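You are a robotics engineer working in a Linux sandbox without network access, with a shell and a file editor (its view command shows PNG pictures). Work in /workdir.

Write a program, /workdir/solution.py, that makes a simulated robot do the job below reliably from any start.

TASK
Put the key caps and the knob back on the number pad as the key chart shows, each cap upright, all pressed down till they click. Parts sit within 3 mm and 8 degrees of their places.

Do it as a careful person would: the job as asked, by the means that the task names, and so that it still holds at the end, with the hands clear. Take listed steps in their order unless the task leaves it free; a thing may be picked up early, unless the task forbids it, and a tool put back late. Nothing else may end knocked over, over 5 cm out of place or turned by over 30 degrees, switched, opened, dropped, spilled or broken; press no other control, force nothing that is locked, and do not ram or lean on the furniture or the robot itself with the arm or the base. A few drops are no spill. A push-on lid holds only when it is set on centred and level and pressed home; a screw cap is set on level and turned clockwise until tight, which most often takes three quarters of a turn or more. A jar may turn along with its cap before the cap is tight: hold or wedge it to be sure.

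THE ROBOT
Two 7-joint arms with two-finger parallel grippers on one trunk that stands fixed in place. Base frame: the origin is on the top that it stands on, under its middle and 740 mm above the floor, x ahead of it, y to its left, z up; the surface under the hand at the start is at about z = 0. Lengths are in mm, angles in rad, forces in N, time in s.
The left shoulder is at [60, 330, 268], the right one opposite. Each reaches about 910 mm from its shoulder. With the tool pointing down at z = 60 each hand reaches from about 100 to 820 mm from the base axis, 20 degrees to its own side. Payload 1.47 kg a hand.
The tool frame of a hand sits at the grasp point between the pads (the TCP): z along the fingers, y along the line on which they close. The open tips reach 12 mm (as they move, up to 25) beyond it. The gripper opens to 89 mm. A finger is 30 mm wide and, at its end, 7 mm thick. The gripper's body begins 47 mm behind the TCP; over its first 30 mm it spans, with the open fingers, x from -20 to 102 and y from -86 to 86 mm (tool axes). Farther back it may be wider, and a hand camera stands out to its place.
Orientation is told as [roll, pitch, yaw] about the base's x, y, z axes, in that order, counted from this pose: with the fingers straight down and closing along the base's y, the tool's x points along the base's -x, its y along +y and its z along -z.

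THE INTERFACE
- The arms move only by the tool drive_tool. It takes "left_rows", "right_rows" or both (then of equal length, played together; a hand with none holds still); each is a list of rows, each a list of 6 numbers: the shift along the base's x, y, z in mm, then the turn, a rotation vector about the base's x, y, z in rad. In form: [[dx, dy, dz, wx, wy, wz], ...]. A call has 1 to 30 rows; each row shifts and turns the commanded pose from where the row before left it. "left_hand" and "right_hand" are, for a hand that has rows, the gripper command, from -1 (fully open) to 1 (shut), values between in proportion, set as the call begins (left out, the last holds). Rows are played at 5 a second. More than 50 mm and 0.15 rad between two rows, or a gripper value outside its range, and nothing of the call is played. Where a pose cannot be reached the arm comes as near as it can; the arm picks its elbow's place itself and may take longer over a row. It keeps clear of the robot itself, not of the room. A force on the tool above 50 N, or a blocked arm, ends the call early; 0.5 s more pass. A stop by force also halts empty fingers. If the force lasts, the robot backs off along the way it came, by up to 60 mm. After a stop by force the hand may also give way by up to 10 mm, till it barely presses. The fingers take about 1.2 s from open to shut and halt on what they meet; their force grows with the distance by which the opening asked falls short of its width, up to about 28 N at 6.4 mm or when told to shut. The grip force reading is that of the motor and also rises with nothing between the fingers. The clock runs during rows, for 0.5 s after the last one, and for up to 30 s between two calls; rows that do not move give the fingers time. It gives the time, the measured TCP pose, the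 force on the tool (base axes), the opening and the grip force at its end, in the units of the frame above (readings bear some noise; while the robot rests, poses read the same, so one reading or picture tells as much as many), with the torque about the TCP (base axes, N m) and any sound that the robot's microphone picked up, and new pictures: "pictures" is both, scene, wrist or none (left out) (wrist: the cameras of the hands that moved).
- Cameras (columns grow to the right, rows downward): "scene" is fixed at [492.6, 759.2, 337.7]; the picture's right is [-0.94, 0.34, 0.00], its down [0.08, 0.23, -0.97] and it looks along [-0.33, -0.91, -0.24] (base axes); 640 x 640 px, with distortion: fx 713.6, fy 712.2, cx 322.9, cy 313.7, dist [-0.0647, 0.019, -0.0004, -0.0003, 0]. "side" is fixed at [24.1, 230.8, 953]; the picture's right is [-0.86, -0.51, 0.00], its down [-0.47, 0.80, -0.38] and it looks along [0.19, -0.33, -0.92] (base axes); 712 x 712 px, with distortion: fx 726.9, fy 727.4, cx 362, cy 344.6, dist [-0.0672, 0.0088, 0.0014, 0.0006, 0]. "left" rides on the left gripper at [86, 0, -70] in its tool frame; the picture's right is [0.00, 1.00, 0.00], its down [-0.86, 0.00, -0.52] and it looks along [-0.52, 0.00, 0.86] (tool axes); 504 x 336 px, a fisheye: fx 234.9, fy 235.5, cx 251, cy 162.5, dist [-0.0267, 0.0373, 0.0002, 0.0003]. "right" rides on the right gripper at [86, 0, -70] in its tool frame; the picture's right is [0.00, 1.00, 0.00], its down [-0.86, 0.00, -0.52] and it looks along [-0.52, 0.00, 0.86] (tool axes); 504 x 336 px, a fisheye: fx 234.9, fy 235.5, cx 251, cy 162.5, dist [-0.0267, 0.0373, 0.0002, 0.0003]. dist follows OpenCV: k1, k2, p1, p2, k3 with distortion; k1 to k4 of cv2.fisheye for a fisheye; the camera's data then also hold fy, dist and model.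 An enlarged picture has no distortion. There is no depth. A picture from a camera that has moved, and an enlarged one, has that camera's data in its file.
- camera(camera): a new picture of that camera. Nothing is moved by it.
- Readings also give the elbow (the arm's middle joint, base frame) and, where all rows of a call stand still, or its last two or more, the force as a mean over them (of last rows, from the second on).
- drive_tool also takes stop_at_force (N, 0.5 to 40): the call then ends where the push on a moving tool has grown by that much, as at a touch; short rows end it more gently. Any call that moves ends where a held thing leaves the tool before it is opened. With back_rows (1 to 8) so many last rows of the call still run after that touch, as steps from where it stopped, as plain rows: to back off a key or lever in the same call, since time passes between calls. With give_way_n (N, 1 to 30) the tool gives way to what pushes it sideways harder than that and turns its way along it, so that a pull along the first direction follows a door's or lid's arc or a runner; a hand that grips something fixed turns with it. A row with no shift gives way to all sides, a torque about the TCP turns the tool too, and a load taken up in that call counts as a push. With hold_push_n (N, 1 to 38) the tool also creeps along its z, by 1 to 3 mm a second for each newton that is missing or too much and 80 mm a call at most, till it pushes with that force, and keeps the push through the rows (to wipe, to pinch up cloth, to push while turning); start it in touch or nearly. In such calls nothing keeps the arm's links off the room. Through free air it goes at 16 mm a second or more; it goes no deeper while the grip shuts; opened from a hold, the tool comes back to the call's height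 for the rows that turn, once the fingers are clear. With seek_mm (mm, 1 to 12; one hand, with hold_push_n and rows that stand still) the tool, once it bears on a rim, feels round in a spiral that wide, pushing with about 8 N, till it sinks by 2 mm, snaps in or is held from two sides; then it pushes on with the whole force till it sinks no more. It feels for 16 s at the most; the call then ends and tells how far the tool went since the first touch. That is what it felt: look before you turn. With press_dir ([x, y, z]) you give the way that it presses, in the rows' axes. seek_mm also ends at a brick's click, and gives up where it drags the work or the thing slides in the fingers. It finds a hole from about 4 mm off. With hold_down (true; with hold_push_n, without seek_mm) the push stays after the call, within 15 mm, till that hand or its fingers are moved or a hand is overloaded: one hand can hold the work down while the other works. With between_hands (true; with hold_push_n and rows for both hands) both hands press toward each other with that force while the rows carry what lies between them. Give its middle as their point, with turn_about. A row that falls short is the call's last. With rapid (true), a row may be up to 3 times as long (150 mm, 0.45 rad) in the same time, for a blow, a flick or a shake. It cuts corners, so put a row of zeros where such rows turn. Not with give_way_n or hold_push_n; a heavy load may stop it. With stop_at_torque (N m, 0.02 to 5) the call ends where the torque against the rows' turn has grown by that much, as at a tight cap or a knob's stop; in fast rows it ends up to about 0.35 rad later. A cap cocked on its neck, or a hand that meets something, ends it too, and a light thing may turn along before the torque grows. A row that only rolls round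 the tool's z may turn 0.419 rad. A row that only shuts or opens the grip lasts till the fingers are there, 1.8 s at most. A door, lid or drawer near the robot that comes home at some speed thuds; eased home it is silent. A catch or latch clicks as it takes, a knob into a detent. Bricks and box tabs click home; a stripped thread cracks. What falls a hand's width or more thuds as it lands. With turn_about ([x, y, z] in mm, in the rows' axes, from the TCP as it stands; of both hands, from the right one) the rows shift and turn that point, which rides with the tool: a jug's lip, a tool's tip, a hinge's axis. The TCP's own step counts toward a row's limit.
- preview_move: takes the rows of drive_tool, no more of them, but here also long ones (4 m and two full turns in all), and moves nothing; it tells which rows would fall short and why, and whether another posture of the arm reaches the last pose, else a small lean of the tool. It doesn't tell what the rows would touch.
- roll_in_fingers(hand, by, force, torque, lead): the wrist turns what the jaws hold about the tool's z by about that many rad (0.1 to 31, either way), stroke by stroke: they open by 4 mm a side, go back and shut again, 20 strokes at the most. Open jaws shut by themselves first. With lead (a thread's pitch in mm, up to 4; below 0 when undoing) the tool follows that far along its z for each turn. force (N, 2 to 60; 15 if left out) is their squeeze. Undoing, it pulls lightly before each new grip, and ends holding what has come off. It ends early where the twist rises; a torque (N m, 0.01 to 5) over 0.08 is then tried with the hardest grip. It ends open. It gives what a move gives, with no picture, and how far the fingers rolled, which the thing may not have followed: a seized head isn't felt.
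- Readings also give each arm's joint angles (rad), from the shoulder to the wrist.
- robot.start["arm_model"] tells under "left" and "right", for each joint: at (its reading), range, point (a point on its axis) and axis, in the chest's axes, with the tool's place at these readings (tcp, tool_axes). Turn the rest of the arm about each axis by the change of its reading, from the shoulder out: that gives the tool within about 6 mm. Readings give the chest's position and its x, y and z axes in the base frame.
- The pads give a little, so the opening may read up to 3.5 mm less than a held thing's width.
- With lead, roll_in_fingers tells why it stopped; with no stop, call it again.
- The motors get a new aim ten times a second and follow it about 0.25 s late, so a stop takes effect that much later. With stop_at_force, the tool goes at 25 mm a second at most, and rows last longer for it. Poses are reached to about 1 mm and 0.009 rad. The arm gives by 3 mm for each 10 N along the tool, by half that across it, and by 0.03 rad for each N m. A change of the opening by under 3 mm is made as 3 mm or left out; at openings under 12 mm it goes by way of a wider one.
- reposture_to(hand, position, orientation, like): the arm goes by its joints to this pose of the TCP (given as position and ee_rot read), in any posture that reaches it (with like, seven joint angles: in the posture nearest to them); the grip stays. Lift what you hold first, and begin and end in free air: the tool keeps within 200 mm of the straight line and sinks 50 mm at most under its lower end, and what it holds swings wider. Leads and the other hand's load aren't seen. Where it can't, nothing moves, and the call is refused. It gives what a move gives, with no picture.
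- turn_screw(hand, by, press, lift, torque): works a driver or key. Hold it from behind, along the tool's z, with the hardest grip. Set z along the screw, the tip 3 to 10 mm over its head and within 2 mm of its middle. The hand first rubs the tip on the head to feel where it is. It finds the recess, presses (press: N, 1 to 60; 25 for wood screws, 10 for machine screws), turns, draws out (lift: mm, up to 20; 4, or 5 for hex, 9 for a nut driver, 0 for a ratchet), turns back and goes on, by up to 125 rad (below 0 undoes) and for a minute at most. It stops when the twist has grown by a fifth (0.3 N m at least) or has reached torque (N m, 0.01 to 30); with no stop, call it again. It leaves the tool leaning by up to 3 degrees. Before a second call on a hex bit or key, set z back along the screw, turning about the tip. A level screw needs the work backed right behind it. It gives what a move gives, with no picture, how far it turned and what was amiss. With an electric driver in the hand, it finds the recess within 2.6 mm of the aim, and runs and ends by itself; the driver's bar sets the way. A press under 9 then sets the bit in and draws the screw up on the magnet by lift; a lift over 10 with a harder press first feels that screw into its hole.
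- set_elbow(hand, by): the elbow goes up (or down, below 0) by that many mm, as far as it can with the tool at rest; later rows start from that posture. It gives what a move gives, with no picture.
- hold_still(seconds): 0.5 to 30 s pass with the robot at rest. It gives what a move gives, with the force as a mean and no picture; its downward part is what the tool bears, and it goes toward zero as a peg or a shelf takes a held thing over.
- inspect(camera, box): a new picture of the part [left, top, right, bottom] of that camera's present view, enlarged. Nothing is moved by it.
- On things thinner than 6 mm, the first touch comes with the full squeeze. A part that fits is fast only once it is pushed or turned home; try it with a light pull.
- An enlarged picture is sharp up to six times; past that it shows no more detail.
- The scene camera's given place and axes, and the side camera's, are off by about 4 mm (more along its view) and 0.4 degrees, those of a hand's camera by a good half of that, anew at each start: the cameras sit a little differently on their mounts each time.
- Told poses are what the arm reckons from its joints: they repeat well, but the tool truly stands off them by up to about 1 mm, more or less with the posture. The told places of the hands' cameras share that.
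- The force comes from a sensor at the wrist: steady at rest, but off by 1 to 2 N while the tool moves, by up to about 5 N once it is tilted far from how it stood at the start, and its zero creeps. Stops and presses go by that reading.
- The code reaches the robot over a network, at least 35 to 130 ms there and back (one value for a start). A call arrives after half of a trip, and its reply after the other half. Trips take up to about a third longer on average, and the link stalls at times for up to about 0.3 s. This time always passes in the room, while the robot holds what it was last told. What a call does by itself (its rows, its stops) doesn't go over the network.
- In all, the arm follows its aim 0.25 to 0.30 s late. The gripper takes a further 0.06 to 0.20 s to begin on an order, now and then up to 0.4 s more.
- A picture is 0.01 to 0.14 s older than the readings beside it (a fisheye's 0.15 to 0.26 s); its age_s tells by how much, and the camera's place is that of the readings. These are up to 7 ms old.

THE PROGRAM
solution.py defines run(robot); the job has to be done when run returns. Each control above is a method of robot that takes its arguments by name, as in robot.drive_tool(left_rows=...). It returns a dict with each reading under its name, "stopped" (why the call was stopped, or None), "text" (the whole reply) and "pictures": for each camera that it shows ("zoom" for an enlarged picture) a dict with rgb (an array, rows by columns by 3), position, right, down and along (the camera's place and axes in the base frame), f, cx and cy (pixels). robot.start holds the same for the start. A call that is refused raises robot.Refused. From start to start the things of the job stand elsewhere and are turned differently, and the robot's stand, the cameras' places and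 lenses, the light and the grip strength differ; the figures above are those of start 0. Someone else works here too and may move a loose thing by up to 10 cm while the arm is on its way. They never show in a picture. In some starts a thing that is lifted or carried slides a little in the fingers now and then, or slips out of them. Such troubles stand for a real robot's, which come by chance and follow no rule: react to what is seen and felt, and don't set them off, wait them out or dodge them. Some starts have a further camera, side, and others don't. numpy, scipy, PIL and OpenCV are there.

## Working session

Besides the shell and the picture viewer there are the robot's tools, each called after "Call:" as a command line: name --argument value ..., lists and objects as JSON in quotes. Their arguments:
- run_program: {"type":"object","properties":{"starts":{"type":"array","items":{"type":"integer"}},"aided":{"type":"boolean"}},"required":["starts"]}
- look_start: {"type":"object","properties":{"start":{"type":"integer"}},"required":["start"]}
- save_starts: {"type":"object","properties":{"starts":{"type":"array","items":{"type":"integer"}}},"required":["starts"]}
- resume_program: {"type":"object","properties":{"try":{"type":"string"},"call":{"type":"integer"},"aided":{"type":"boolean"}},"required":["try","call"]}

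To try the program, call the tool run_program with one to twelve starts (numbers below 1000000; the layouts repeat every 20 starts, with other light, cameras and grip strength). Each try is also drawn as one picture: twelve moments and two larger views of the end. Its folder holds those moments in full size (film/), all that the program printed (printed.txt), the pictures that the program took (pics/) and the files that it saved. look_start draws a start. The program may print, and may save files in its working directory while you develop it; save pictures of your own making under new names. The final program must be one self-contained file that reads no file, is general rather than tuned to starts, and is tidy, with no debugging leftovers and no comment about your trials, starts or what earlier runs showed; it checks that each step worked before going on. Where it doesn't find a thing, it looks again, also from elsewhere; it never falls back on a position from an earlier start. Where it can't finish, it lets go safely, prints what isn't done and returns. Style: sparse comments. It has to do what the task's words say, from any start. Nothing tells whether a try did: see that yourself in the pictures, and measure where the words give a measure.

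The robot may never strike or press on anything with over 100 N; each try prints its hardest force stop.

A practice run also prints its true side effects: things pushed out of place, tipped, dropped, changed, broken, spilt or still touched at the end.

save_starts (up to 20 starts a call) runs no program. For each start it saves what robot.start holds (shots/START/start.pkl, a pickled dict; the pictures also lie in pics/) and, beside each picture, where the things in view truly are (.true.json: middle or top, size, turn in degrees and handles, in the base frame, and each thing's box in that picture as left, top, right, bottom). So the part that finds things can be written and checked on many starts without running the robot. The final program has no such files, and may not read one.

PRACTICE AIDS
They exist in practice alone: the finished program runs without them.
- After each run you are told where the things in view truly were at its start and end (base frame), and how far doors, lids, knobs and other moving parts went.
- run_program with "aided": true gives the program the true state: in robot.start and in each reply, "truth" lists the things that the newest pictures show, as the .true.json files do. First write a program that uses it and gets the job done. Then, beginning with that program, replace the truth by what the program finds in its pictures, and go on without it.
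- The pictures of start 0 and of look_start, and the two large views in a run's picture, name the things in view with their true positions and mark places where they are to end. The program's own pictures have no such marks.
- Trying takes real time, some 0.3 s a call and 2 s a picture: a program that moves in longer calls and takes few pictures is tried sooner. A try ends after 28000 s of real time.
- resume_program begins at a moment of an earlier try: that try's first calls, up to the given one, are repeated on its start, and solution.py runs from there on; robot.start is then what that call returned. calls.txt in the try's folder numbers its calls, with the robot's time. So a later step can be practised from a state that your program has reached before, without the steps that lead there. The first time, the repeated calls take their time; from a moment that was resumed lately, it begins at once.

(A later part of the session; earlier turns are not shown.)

```bash
cd /workdir && ls && wc -l src/*.py && cat src/a_head.py src/b_vision.py
```

```text
base_explore.py
brief.sh
build.py
build1.sh
devlib.py
drops.py
exp1.py
exp2.py
exp3.py
exp4.py
exp_common.py
lib1.py
lib1g.py
mont.py
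pics
runs
shots
show.py
solution.py
src
start0
tmp
tools_montage.py
   86 src/a_head.py
  274 src/b_vision.py
  218 src/c_arm.py
  595 src/d_job.py
    5 src/dev.py
 1178 total
"""Puts the key caps and the knob back on the number pad. Lengths are in mm, angles in rad."""
import base64
import zlib

import cv2
import numpy as np
from scipy.optimize import least_squares, linear_sum_assignment, minimize
from scipy.spatial import cKDTree
from scipy.spatial.transform import Rotation

# A cap's or the pad's own axes: x to the right of the lettering, y toward its top.
PITCH = 19.2
USUAL_CELLS = {
    'Esc': (0, 3.156), 'Num': (0, 2), '/': (1, 2), 'x': (2, 2), '-': (3, 2),
    '7': (0, 1), '8': (1, 1), '9': (2, 1), '4': (0, 0), '5': (1, 0), '6': (2, 0),
    '1': (0, -1), '2': (1, -1), '3': (2, -1), 'Del': (2, -2),
    '+': (3, 0.5), 'Enter': (3, -1.5), '0': (0.5, -2), 'knob': (3, 3.156)}
USUAL = {n: np.array([(c - 1.5) * PITCH, r * PITCH, 0]) for n, (c, r) in USUAL_CELLS.items()}
CAPS = [n for n in USUAL if n != 'knob']
TEAL = ('+', 'Enter', '0')
SIZE = {n: np.array([18., 18, 14]) for n in CAPS}
SIZE.update({'+': np.array([18, 37.2, 14]), 'Enter': np.array([18, 37.2, 14]),
             '0': np.array([37.2, 18, 14]), 'knob': np.array([16., 16, 18])})
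PAD_SIZE, PAD_MIDDLE = np.array([96., 142]), np.array([0, 6.2, 0])
STEM_Z, SEAT_Z = 19.8, 18.1
CARD_LEFT, CARD_RIGHT, CARD_HIGH, CARD_LEAN = -109, 313, 300, 0.525
DIAGRAM_UP, DIAGRAM_SCALE = 137, 1.947

# The lettering of CAPS: 26 x 36 pixels each, 3 pixels a mm, 8 grey levels.
GLYPHS = """
@@GLYPHS@@
"""

CAMERA_AT = np.array([86., 0, -70])
CAMERA_AXES = np.array([[0, 1, 0], [-0.8548, 0, -0.519], [-0.519, 0, 0.8548]]).T
UP = np.array([0, 0, 1.])
RES = 6


class Trouble(Exception):
    """A step didn't work out."""


def rotv(w):
    return Rotation.from_rotvec(w).as_matrix()


def rotz(a):
    return rotv(np.multiply.outer(a, UP))


def rotvec(R):
    return Rotation.from_matrix(R).as_rotvec()


def heading(R):
    return np.arctan2(R[1, 0], R[0, 0])


def wrap(a):
    return (a + np.pi) % (2 * np.pi) - np.pi


def tool_axes(yaw, pitch=0.):
    return rotz(yaw) @ rotv([0, pitch + np.pi, 0])


def at_height(p, z):
    return np.array([p[0], p[1], z], float)


def grid(half_x, half_y, res):
    x, y = (np.arange(-round(h * res), round(h * res) + 1) / res for h in (half_x, half_y))
    u, v = np.meshgrid(x, -y)
    return np.stack([u, v, 0 * u], -1)


def blur(image, sigma):
    return cv2.GaussianBlur(np.ascontiguousarray(image, np.float32), (0, 0), sigma)


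def unit_rows(a):
    a = a - a.mean(-1, keepdims=True)
    return a / (np.linalg.norm(a, axis=-1, keepdims=True) + 1e-6)


# ---------------------------------------------------------------- seeing

class View:
    """A hand camera's picture; offset corrects the camera's place, in tool axes."""

    def __init__(self, picture, offset=np.zeros(3)):
        self.rgb = picture['rgb']
        self.R = np.array([picture['right'], picture['down'], picture['along']], float).T
        self.tool = self.R @ CAMERA_AXES.T
        self.eye = np.array(picture['position'], float) + self.tool @ offset
        self.focal = np.array([picture['f'], picture.get('fy', picture['f'])])
        self.centre = np.array([picture['cx'], picture['cy']])
        self.fisheye = picture['dist'] if picture.get('model') == 'fisheye' else None

    def project(self, points):
        c = (np.asarray(points, float) - self.eye) @ self.R
        if self.fisheye is None:
            return c[..., :2] / np.maximum(c[..., 2:], 1e-3) * self.focal + self.centre
        r = np.linalg.norm(c[..., :2], axis=-1, keepdims=True) + 1e-9
        t = np.arctan2(r, c[..., 2:])
        t = t * (1 + sum(k * t ** (2 * i + 2) for i, k in enumerate(self.fisheye)))
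        return c[..., :2] / r * t * self.focal + self.centre

    def sample(self, points):
        u = self.project(points).astype(np.float32)
        return cv2.remap(self.rgb, u[..., 0], u[..., 1], cv2.INTER_LINEAR).astype(np.float32)

    def shows(self, points, margin=0):
        u = self.project(points)
        return np.all((u >= margin) & (u < np.array(self.rgb.shape[1::-1]) - 1 - margin), axis=-1)

    def before_fingers(self, points, slope=0.82):
        ray = (points - self.eye) @ self.tool
        return -ray[..., 0] < slope * ray[..., 2]

    def slide(self, point, z):
        """The point at height z on the line of sight through point."""
        ray = point - self.eye
        return self.eye + ray * (z - self.eye[2]) / ray[2]


FACE = grid(9, 9, RES)
LEGEND = (abs(FACE[..., 0]) <= 6) & (abs(FACE[..., 1]) <= 6.2)


def make_templates():
    raw = zlib.decompress(base64.b85decode(''.join(GLYPHS.split())))
    glyphs = np.frombuffer(raw, np.uint8).reshape(len(CAPS), 26, 36).astype(np.float32) / 7
    u, v = FACE[..., 0].astype(np.float32), FACE[..., 1].astype(np.float32)
    bar = np.clip((4.2 - abs(u)) * RES + 0.5, 0, 1) * np.clip((0.63 - abs(v + 4.76)) * RES + 0.5, 0, 1)
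    return {n: cv2.remap(g, u * 3 + 17.5, (5.5 - v) * 3, cv2.INTER_CUBIC)
            + blur(bar, 0.6) * (1 if n in TEAL else 0.87) for n, g in zip(CAPS, glyphs)}


TEMPLATE = make_templates()
COARSE = {n: unit_rows(blur(t, 3)[18:-18:3, 18:-18:3].ravel()) for n, t in TEMPLATE.items()}


def ink(rgb, teal, res):
    """Contrast of thin strokes against the face that they are printed on."""
    disc = cv2.getStructuringElement(cv2.MORPH_ELLIPSE, (int(3.6 * res) | 1,) * 2)
    soft = blur(rgb, 0.25 * res)
    if teal:
        face = cv2.morphologyEx(soft, cv2.MORPH_OPEN, disc)
        return (rgb[..., 0] - face[..., 0]) / (face[..., 1] + 4)
    face = cv2.morphologyEx(soft[..., 1].copy(), cv2.MORPH_CLOSE, disc)
    return (face - rgb[..., 1]) / (face + 4)


def search_legend(view, names, R, t, reach, turns=(0.,)):
    """For each name (all of one colour) the best (score, name, axes, place), best first."""
    half = 8 + 1.42 * (6 + reach)
    image = blur(ink(view.sample(grid(half, half, 4) @ R.T + t), names[0] in TEAL, 4), 1.4)
    patch, shifts = grid(6 + reach, 6 + reach, 2), grid(reach, reach, 2).reshape(-1, 3)
    templates = np.array([COARSE[n] for n in names]).T
    scores = []
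    for a in turns:
        u = (patch @ rotz(a).T * [4, -4, 0] + len(image) // 2).astype(np.float32)
        turned = cv2.remap(image, u[..., 0], u[..., 1], cv2.INTER_LINEAR)
        windows = np.lib.stride_tricks.sliding_window_view(turned, (25, 25)).reshape(-1, 625)
        scores.append(unit_rows(windows) @ templates)
    scores = np.array(scores)
    found = []
    for i, name in enumerate(names):
        a, s = np.unravel_index(np.argmax(scores[..., i]), scores.shape[:2])
        axes = R @ rotz(turns[a])
        found.append((scores[a, s, i], name, axes, t + axes @ shifts[s]))
    return sorted(found, key=lambda f: -f[0])


def fit_legend(view, name, R, t, tilt=1e-4, rise=1e-3):
    """Refines the pose of a cap's top; tilt and rise say how far it may leave its plane."""
    points, moved, score = FACE[LEGEND], np.zeros(6), 0.
    prior = np.array([3, 3, rise, tilt, tilt, 0.2]) ** -2.
    for sigma in (0.7, 0.5, 0.3, 0.3, 0.25, 0.25):
        image = blur(ink(view.sample(FACE @ R.T + t), name in TEAL, RES), sigma * RES)
        model = blur(TEMPLATE[name], sigma * RES)
        seen, wanted = unit_rows(image[LEGEND]), unit_rows(model[LEGEND])
        score = seen @ wanted
        if score < 0.2:
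            break
        mean = (image / image[LEGEND].std() + model / model[LEGEND].std()) / (2 * len(points) ** 0.5)
        down, right = (g[LEGEND] for g in np.gradient(mean, 1 / RES))
        ray = points - (view.eye - t) @ R
        slope = np.stack([right, -down, (down * ray[:, 1] - right * ray[:, 0]) / ray[:, 2]], 1)
        J = np.c_[slope, np.cross(points, slope)]
        J -= J.mean(0) + np.outer(wanted, wanted @ J)
        miss = wanted - seen
        weight = len(points) / ((3 * np.linalg.norm(miss) + 0.06) * sigma * RES) ** 2
        step = np.linalg.solve(J.T @ J * weight + np.diag(prior), J.T @ miss * weight - prior * moved)
        moved += step
        R, t = R @ rotv(step[3:]), t + R @ step[:3]
    return score, name, R, t


def read_cap(view, teal, R, t, reach, turns=(0.,)):
    """(score, name, axes, place) of the legend that fits best near t."""
    names = [n for n in CAPS if (n in TEAL) == teal]
    rough = search_legend(view, names, R, t, reach, turns)
    fits = [fit_legend(view, *f[1:]) for f in rough[:4] if f[0] > max(0.5, rough[0][0] - 0.15)]
    return max(fits, key=lambda f: f[0], default=(0., None, R, t))


def is_yellow(rgb):
    return (rgb[..., 1] - rgb[..., 2] > 0.5 * (rgb[..., 1] + rgb[..., 2]) + 5) & (rgb[..., 0] > rgb[..., 1])


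def blobs(mask, points, res):
    """(area, middle) of each patch of the mask."""
    count, labels = cv2.connectedComponents(mask.astype(np.uint8))
    sizes = np.bincount(labels.ravel()) / res ** 2
    return [(sizes[k], points[labels == k].mean(0)) for k in range(1, count) if sizes[k] > 5]


def find_knob(view, top, reach):
    """The middle of the top of an upright knob near top."""
    points = grid(reach + 20, reach + 20, 3) + top - 9 * UP
    for area, middle in blobs(is_yellow(blur(view.sample(points), 1.5)), points, 3):
        if 150 < area < 600 and np.linalg.norm(middle[:2] - top[:2]) < reach:
            return middle + 9 * UP
    return None


def find_held_knob(view, top):
    """The middle of the held knob's top, from the well lit near edge of its foot."""
    local = grid(9, 13, 6) + [7, 0, 0]
    rgb = blur(view.sample((local + [0, 0, SIZE['knob'][2]]) @ view.tool.T + top), 1.5)
    body = local[is_yellow(rgb)]
    if len(body) < 600:
        return None
    edge = body[:, 0].max()
    middle = [edge - 7.8, body[body[:, 0] > edge - 5, 1].mean(), 0]
    log('  knob held', middle)  #D
    return top + view.tool @ middle if abs(middle[0]) < 6 else None


def scan_table(view, points, res):
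    """What isn't bare table, and (score, name, axes, top) of the parts among it."""
    rgb = blur(view.sample(points), 0.7 * res)
    shown = view.shows(points, 2) & view.before_fingers(points)
    logs = np.log(rgb + 6)
    warmth = logs[..., 0] - logs[..., 2]
    hue = logs[..., 0] - logs[..., 1]
    blue = np.clip(rgb[..., 2], 0, 255).astype(np.uint8)
    pale = rgb[..., 2] > 1.5 * cv2.medianBlur(blue, int(56 * res) | 1) + 4
    teal, yellow = hue < -0.3, is_yellow(rgb)
    wood = np.percentile(warmth[shown], 80)
    foreign = (pale | yellow | (warmth < 0.4 * wood) | (hue > wood + 0.2)) & shown
    kernel = np.ones((int(3 * res) | 1,) * 2, np.uint8)
    parts = [(1., 'knob', np.eye(3), view.slide(middle, 9) + 9 * UP)
             for area, middle in blobs(yellow & shown, points, res) if 150 < area < 650]
    for mask, is_teal, low, high in ((pale & (hue > -0.1), False, 100, 700), (teal, True, 300, 1400)):
        mask = cv2.morphologyEx((mask & shown).astype(np.uint8), cv2.MORPH_CLOSE, kernel)
        for area, middle in blobs(mask, points, res):
            if low < area < high:
                parts.append(read_cap(view, is_teal, np.eye(3), middle, 7, np.radians(np.arange(0, 360, 10))))
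    return foreign, shown, parts


def find_stem(view, t, reach):
    points = grid(reach + 5, reach + 5, 5) + t
    rgb = blur(view.sample(points), 1)
    red = rgb[..., 0] - rgb[..., 1:].max(-1) > 0.4 * (rgb[..., 0] + 10)
    stems = [m for area, m in blobs(red, points, 5) if 7 < area < 40 and np.linalg.norm(m - t) < reach]
    return min(stems, key=lambda m: np.linalg.norm(m - t), default=None)


def pad_marks(view, pad, places, seated, reach):
    """For the bare stems and seated caps in view: where each is on the pad, and the line of sight to it."""
    R, marks = rotz(pad[3]), {}
    for name in CAPS:
        local = places[name] + UP * (SEAT_Z + SIZE[name][2] if name in seated else STEM_Z)
        t = pad[:3] + R @ local
        if not view.shows(t, 20):
            continue
        if name in seated:
            score, _, _, t = fit_legend(view, *search_legend(view, [name], R, t, reach)[0][1:])
            t = t if score > 0.86 else None
        else:
            t = find_stem(view, t, reach)
        if t is not None:
            marks[name] = local, t - view.eye
    return marks


def fit_pad(view, pad, marks, spread):
    """Fits the pad's [x, y, z, yaw], the last two within about spread; also names the marks that agree."""
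    if not marks:
        return pad, []
    model, rays = (np.array(column) for column in zip(*marks.values()))

    def misses(v):
        d = model @ rotz(v[3]).T + v[:3] - view.eye
        return d[:, :2] - rays[:, :2] * d[:, 2:] / rays[:, 2:]

    guess = pad - np.r_[np.median(misses(pad), axis=0), 0, 0]
    fit = least_squares(lambda v: np.r_[misses(v).ravel(), 0.25 * (v - pad)[2:] / spread], guess,
                        loss='soft_l1', f_scale=0.3, x_scale=[1, 1, 1, 0.02]).x
    return fit, [n for n, e in zip(marks, misses(fit)) if np.linalg.norm(e) < 1.2]


def card_axes(yaw, lean=CARD_LEAN):
    return rotz(yaw) @ rotv([np.pi / 2 - lean, 0, 0])


def find_chart(view):
    """The key chart's (score, [x, y, yaw, lean, lift]); x, y is the point of its foot under the diagram."""
    res = 0.2
    points = grid(110, 150, res) + [0, 150, 0]
    local = (points - [0, DIAGRAM_UP, 0]) / DIAGRAM_SCALE
    model = np.full(points.shape, 200, np.float32)
    model[np.all(abs(local - PAD_MIDDLE)[..., :2] < PAD_SIZE / 2, -1)] = 55, 60, 70
    for name, place in USUAL.items():
        colour = (200, 160, 25) if name == 'knob' else (30, 125, 120) if name in TEAL else (170, 160, 140)
        model[np.all(abs(local - place)[..., :2] < SIZE[name][:2] / 2 - 0.5, -1)] = colour
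    model = blur(model, 0.7)

    def picture(v, where):
        return blur(view.sample((where + [0, v[4], 0]) @ card_axes(v[2], v[3]).T + [v[0], v[1], 0]), 0.7)

    def match(image):
        return cv2.matchTemplate(image, model, cv2.TM_CCOEFF_NORMED)[0]

    strip, best = grid(510, 150, res) + [0, 150, 0], (-1, None)
    for x in range(350, 680, 10):
        for yaw in np.arange(-0.5, 0.51, 0.1) - np.pi / 2:
            scores = match(picture([x, 0, yaw, CARD_LEAN, 0], strip))
            if scores.max() > best[0]:
                foot = np.array([x, 0, 0]) + rotz(yaw)[:, 0] * (np.argmax(scores) / res - 400)
                best = scores.max(), np.array([foot[0], foot[1], yaw, CARD_LEAN, 0])
    simplex = best[1] + np.r_[np.zeros((1, 5)), np.diag([5, 5, 0.05, 0.03, 3])]
    fit = minimize(lambda v: -match(picture(v, points))[0] + (v[4] / 100) ** 2, best[1], method='Nelder-Mead',
                   options={'initial_simplex': simplex, 'maxfev': 300})
    return -fit.fun, fit.x


def diagram_points(chart, local):
    card = np.asarray(local) * DIAGRAM_SCALE + [0, DIAGRAM_UP + chart[4], 0]
    return card @ card_axes(chart[2], chart[3]).T + [chart[0], chart[1], 0]


def read_chart(view, chart):
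    """The mean match, and the place on the pad that the chart gives each part."""
    scores = np.full((len(CAPS), len(CAPS)), -1.)
    for i, cell in enumerate(CAPS):
        alike = [n for n in CAPS if np.array_equal(SIZE[n], SIZE[cell])]
        for scale in (1.1, 1.2, 1.3):
            axes = card_axes(chart[2], chart[3]) * DIAGRAM_SCALE * scale
            for score, name, _, _ in search_legend(view, alike, axes, diagram_points(chart, USUAL[cell]), 2):
                scores[i, CAPS.index(name)] = max(score, scores[i, CAPS.index(name)])
    cells, caps = linear_sum_assignment(scores + 0.1 * np.eye(len(CAPS)), maximize=True)
    return scores[cells, caps].mean(), dict(USUAL, **{CAPS[n]: USUAL[CAPS[c]] for c, n in zip(cells, caps)})
```

```bash
cd /workdir && cat src/c_arm.py
```

```text
# ---------------------------------------------------------------- the arms

# Spheres round the right arm, upright with all joints at 0: link, from, to, radius, count.
LINKS = [(0, (0, 0, 0), (0, 0, 220), 55, 5), (1, (0, 0, 268), (0, 75, 268), 50, 2),
         (2, (0, 80, 310), (0, 70, 400), 48, 3), (2, (0, 0, 410), (0, 0, 410), 48, 1),
         (3, (0, 0, 460), (52, -65, 561), 50, 3), (4, (52, 0, 561), (52, 60, 561), 48, 2),
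         (4, (20, 50, 620), (-25, 10, 740), 46, 3), (4, (20, -30, 620), (-25, -10, 740), 46, 3),
         (5, (-25, 0, 790), (-25, -20, 903), 45, 3), (5, (-25, 35, 830), (-25, 55, 903), 40, 2),
         (6, (-63, 0, 903), (-101, 0, 903), 45, 2), (6, (-101, 0, 945), (-101, 0, 990), 45, 2)]
# Spheres round the gripper, in tool axes: middle and radius.
GRIPPER = np.array([(0, 12, 5, 20), (0, -12, 5, 20), (0, 30, -35, 28), (0, -30, -35, 28), (0, 25, -78, 38),
                    (0, -25, -78, 38), (0, 15, -120, 42), (0, -15, -120, 42), (-42, 0, -125, 26),
                    (86, 0, -72, 24), (62, 0, -98, 14)], float)
JOINT_LOW = np.array([-2.6, -1.7, -2.5, 0.5, -2.5, -1.3, -2.5])
JOINT_HIGH = np.array([2.6, 1.7, 2.5, 2.85, 2.5, 2.7, 2.5])


def tip_reach(gap):
    """How far the finger tips stand beyond the TCP at this opening."""
    return np.sqrt(53 ** 2 - ((gap - 19) / 2) ** 2) - 28


def leaning_grip(axes):
    """From a part's foot to the TCP of a deep grip, with the fingers' lower corner just off the table."""
    corners = np.array([[15, 0, 25], [-15, 0, 25]]) @ axes.T
    lean = min(1, 3 * abs(axes[2, 0]))
    return at_height(-axes @ [0.6 * lean * -15 * np.sign(axes[2, 0]), 0, 19], 2.5 - corners[:, 2].min())


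class Model:
    """Kinematics of one arm, for many postures at a time."""

    def __init__(self, start, side):
        told = start['arm_model'][side]
        chest, origin = np.array(start['chest axes']), np.array(start['chest position'])
        self.at = np.array(told['at'])
        self.point = np.array(told['point']) @ chest + origin
        self.axis = np.array(told['axis']) @ chest
        self.axis /= np.linalg.norm(self.axis, axis=1, keepdims=True)
        self.tcp = np.array(told['tcp']) @ chest + origin
        self.tool = rotv(rotvec((np.array(told['tool_axes']) @ chest).T))
        self.base = at_height(self.point[0], 0)
        R, t = self.frames(np.zeros((1, 7)))
        balls = [(k, (self.base + p * [1, -np.sign(self.base[1]), 1] - t[0, k]) @ R[0, k], r)
                 for k, a, b, r, n in LINKS for p in np.linspace(a, b, n)]
        balls += [(7, self.tcp + self.tool @ g[:3], g[3]) for g in GRIPPER]
        self.link, self.middle, self.radius = (np.array(column) for column in zip(*balls))

    def frames(self, q):
        turns = rotv((self.axis * (q - self.at)[..., None]).reshape(-1, 3)).reshape(-1, 7, 3, 3)
        R, t = np.tile(np.eye(3), (len(q), 8, 1, 1)), np.zeros((len(q), 8, 3))
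        for i in range(7):
            R[:, i + 1] = R[:, i] @ turns[:, i]
            t[:, i + 1] = t[:, i] + (R[:, i] - R[:, i + 1]) @ self.point[i]
        return R, t

    def pose(self, q):
        R, t = self.frames(q)
        return R[:, 7] @ self.tcp + t[:, 7], R[:, 7] @ self.tool

    def spheres(self, q):
        R, t = self.frames(q)
        return np.einsum('nsij,sj->nsi', R[:, self.link], self.middle) + t[:, self.link]

    def step(self, q, p, axes, free=np.ones(7)):
        """The least joint motion toward a pose, as the arm itself makes it."""
        R, t = self.frames(q)
        tcp = R[:, 7] @ self.tcp + t[:, 7]
        axis = np.einsum('nkij,kj->nki', R[:, :7], self.axis)
        arm = tcp[:, None] - np.einsum('nkij,kj->nki', R[:, :7], self.point) - t[:, :7]
        J = np.concatenate([np.cross(axis, arm) / 1000, axis], -1) * free[:, None]
        miss = np.c_[(p - tcp) / 1000, rotvec(axes @ (R[:, 7] @ self.tool).transpose(0, 2, 1))]
        dq = (J @ np.linalg.solve(J.transpose(0, 2, 1) @ J + 1e-5 * np.eye(6), miss[..., None]))[..., 0]
        return q + dq / np.maximum(1, abs(dq).max(1, keepdims=True) / 0.7)

    def bearing(self, p):
        return np.arctan2(p[..., 1] - self.base[1], p[..., 0] - self.base[0])

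    def solve(self, p, axes, swivel):
        """Postures with the third joint at swivel, and whether they reach the poses."""
        q = np.tile([0, 0.1, 0, 2.0, 0, 1.04, 0], (len(p), 1))
        q[:, 0], q[:, 2] = np.sign(self.axis[0, 2]) * self.bearing(p) - swivel, swivel
        roll = self.pose(q)[1].transpose(0, 2, 1) @ axes
        q[:, 6] = np.arctan2(roll[:, 1, 0], roll[:, 0, 0]) * np.sign(self.axis[6] @ self.tool[:, 2])
        for _ in range(12):
            q = self.step(q, p, axes, np.array([1, 1, 0, 1, 1, 1, 1.]))
        return wrap(q), np.linalg.norm(self.pose(q)[0] - p, axis=1) < 0.5

    def twist(self, start, yaw, end, end_yaw):
        """The turn from yaw to end_yaw that doesn't pass the last joint's stop."""
        a, b = self.bearing(start), self.bearing(end)
        return b + (end_yaw - b) % (2 * np.pi) - a - (yaw - a) % (2 * np.pi)


class Hand:
    """Moves, touches and pictures of one arm."""

    def __init__(self, robot, side):
        self.robot, self.side = robot, side
        self.model = Model(robot.start, side)
        self.reply = robot.start
        self.offset = np.zeros(3)
        self.touches, self.levels = [], []
        self.gauged = self.clicked = False
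        self.holding = None

    def reading(self, name):
        return np.array(self.reply[f'{self.side}_{name}'], float)

    @property
    def position(self):
        return self.reading('position')

    @property
    def axes(self):
        return Rotation.from_euler('xyz', self.reading('ee_rot')).as_matrix() @ tool_axes(0.)

    @property
    def yaw(self):
        return self.reading('ee_rot')[2]

    @property
    def joints(self):
        return self.reading('joint angles')

    @property
    def gap(self):
        return float(self.reading('finger_gap'))

    @property
    def tips(self):
        return self.position[2] - tip_reach(self.gap)

    @property
    def table(self):
        """The height of the table as this arm reckons it."""
        return float(np.median(self.touches)) if self.touches else 0.

    @property
    def pad_level(self):
        """The same, under the pad."""
        return float(np.median(self.levels[-5:])) if self.levels else self.table

    def drive(self, rows, gap=None, **options):
        """Plays the rows; tells whether they were stopped."""
        if gap is not None:
            options[f'{self.side}_hand'] = float(np.clip(1 - 2 * gap / 88.7, -1, 1))
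        for i in range(0, len(rows), 30):
            options[f'{self.side}_rows'] = np.array(rows[i:i + 30], float).tolist()
            self.reply = self.robot.drive_tool(**options)
            self.clicked |= any(line.startswith('heard') and ('snap' in line or 'click' in line)
                                for line in self.reply['text'].splitlines())
            if (self.reply['stopped'] and 'as was asked' not in self.reply['stopped']) or 'heard' in self.reply['text']:  #D
                log('   ', [l[:200] for l in self.reply['text'].splitlines() if l.startswith(('heard', 'stopped'))], self.position)  #D
            if self.reply['stopped']:
                return True
        return False

    def move(self, p, turn=None, gap=None, pace=30, level=True, **options):
        """A straight move; with turn, the tool also yaws by that much and is set level."""
        shift = np.asarray(p, float) - self.position
        count = int(max(1, np.ceil(np.linalg.norm(shift) / pace), np.ceil(abs(turn or 0) / 0.13)))
        rows = np.tile(np.r_[shift, 0, 0, turn or 0] / count, (count, 1))
        if turn is not None and level:
            rows[0, 3:5] = np.clip(rotvec(tool_axes(self.yaw) @ self.axes.T)[:2], -0.04, 0.04)
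        if self.drive(np.r_[rows, np.zeros((1, 6))], gap, **options):
            raise Trouble(self.reply['stopped'])

    def rise(self, z, gap=None, pace=30):
        if self.position[2] < z - 1:
            self.move(at_height(self.position, z), gap=gap, pace=pace)
        elif gap is not None:
            self.grip(gap)

    def grip(self, gap):
        self.drive(np.zeros((2 + int(abs(gap - self.gap) / 12), 6)), gap)

    def release(self):
        self.holding = None
        self.grip(self.gap + 7)

    def feel_down(self, slow, fast=0.):
        """Sinks by at most fast + slow, till the tool touches something."""
        steps = []
        for way, pace in ((fast, 4), (slow, 0.7)):
            count = int(np.ceil(way / pace))
            steps += [[0, 0, -way / count, 0, 0, 0] for _ in range(count)]
        return self.drive(steps + [[0] * 6], stop_at_force=3)

    def reposture(self, q):
        p, axes = (a[0] for a in self.model.pose(q[None]))
        angles = Rotation.from_matrix(axes @ tool_axes(0.).T).as_euler('xyz')
        try:
            self.reply = self.robot.reposture_to(hand=self.side, position=p.tolist(),
                                                 orientation=angles.tolist(), like=q.tolist())
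        except self.robot.Refused as refusal:
            raise Trouble(str(refusal))
        if abs(self.joints - q).max() > 0.25 and q is not PARKED:  #D
            log('   reposture off', q, self.joints)  #D
        if self.reply['stopped'] or np.linalg.norm(self.position - p) > 10:
            raise Trouble(self.reply['stopped'] or 'the arm fell short')

    def look(self):
        return View(self.robot.camera(camera=self.side)['pictures'][self.side], self.offset)

    def zoom(self, points):
        """An enlarged picture that takes in the points."""
        right, down, along = (self.axes @ CAMERA_AXES).T
        lens = View(dict(self.robot.start['pictures'][self.side], right=right, down=down, along=along,
                         position=self.position + self.axes @ CAMERA_AT), self.offset)
        u = lens.project(np.reshape(points, (-1, 3)))
        size = np.array(lens.rgb.shape[1::-1])
        half = int(np.clip(np.ptp(u, axis=0).max() / 2 + 1, 42, size.min() // 2))
        middle = np.clip(np.round((u.min(0) + u.max(0)) / 2), half, size - half)
        box = [int(b) for b in np.r_[middle - half, middle + half]]
        return View(self.robot.inspect(camera=self.side, box=box)['pictures']['zoom'], self.offset)
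```

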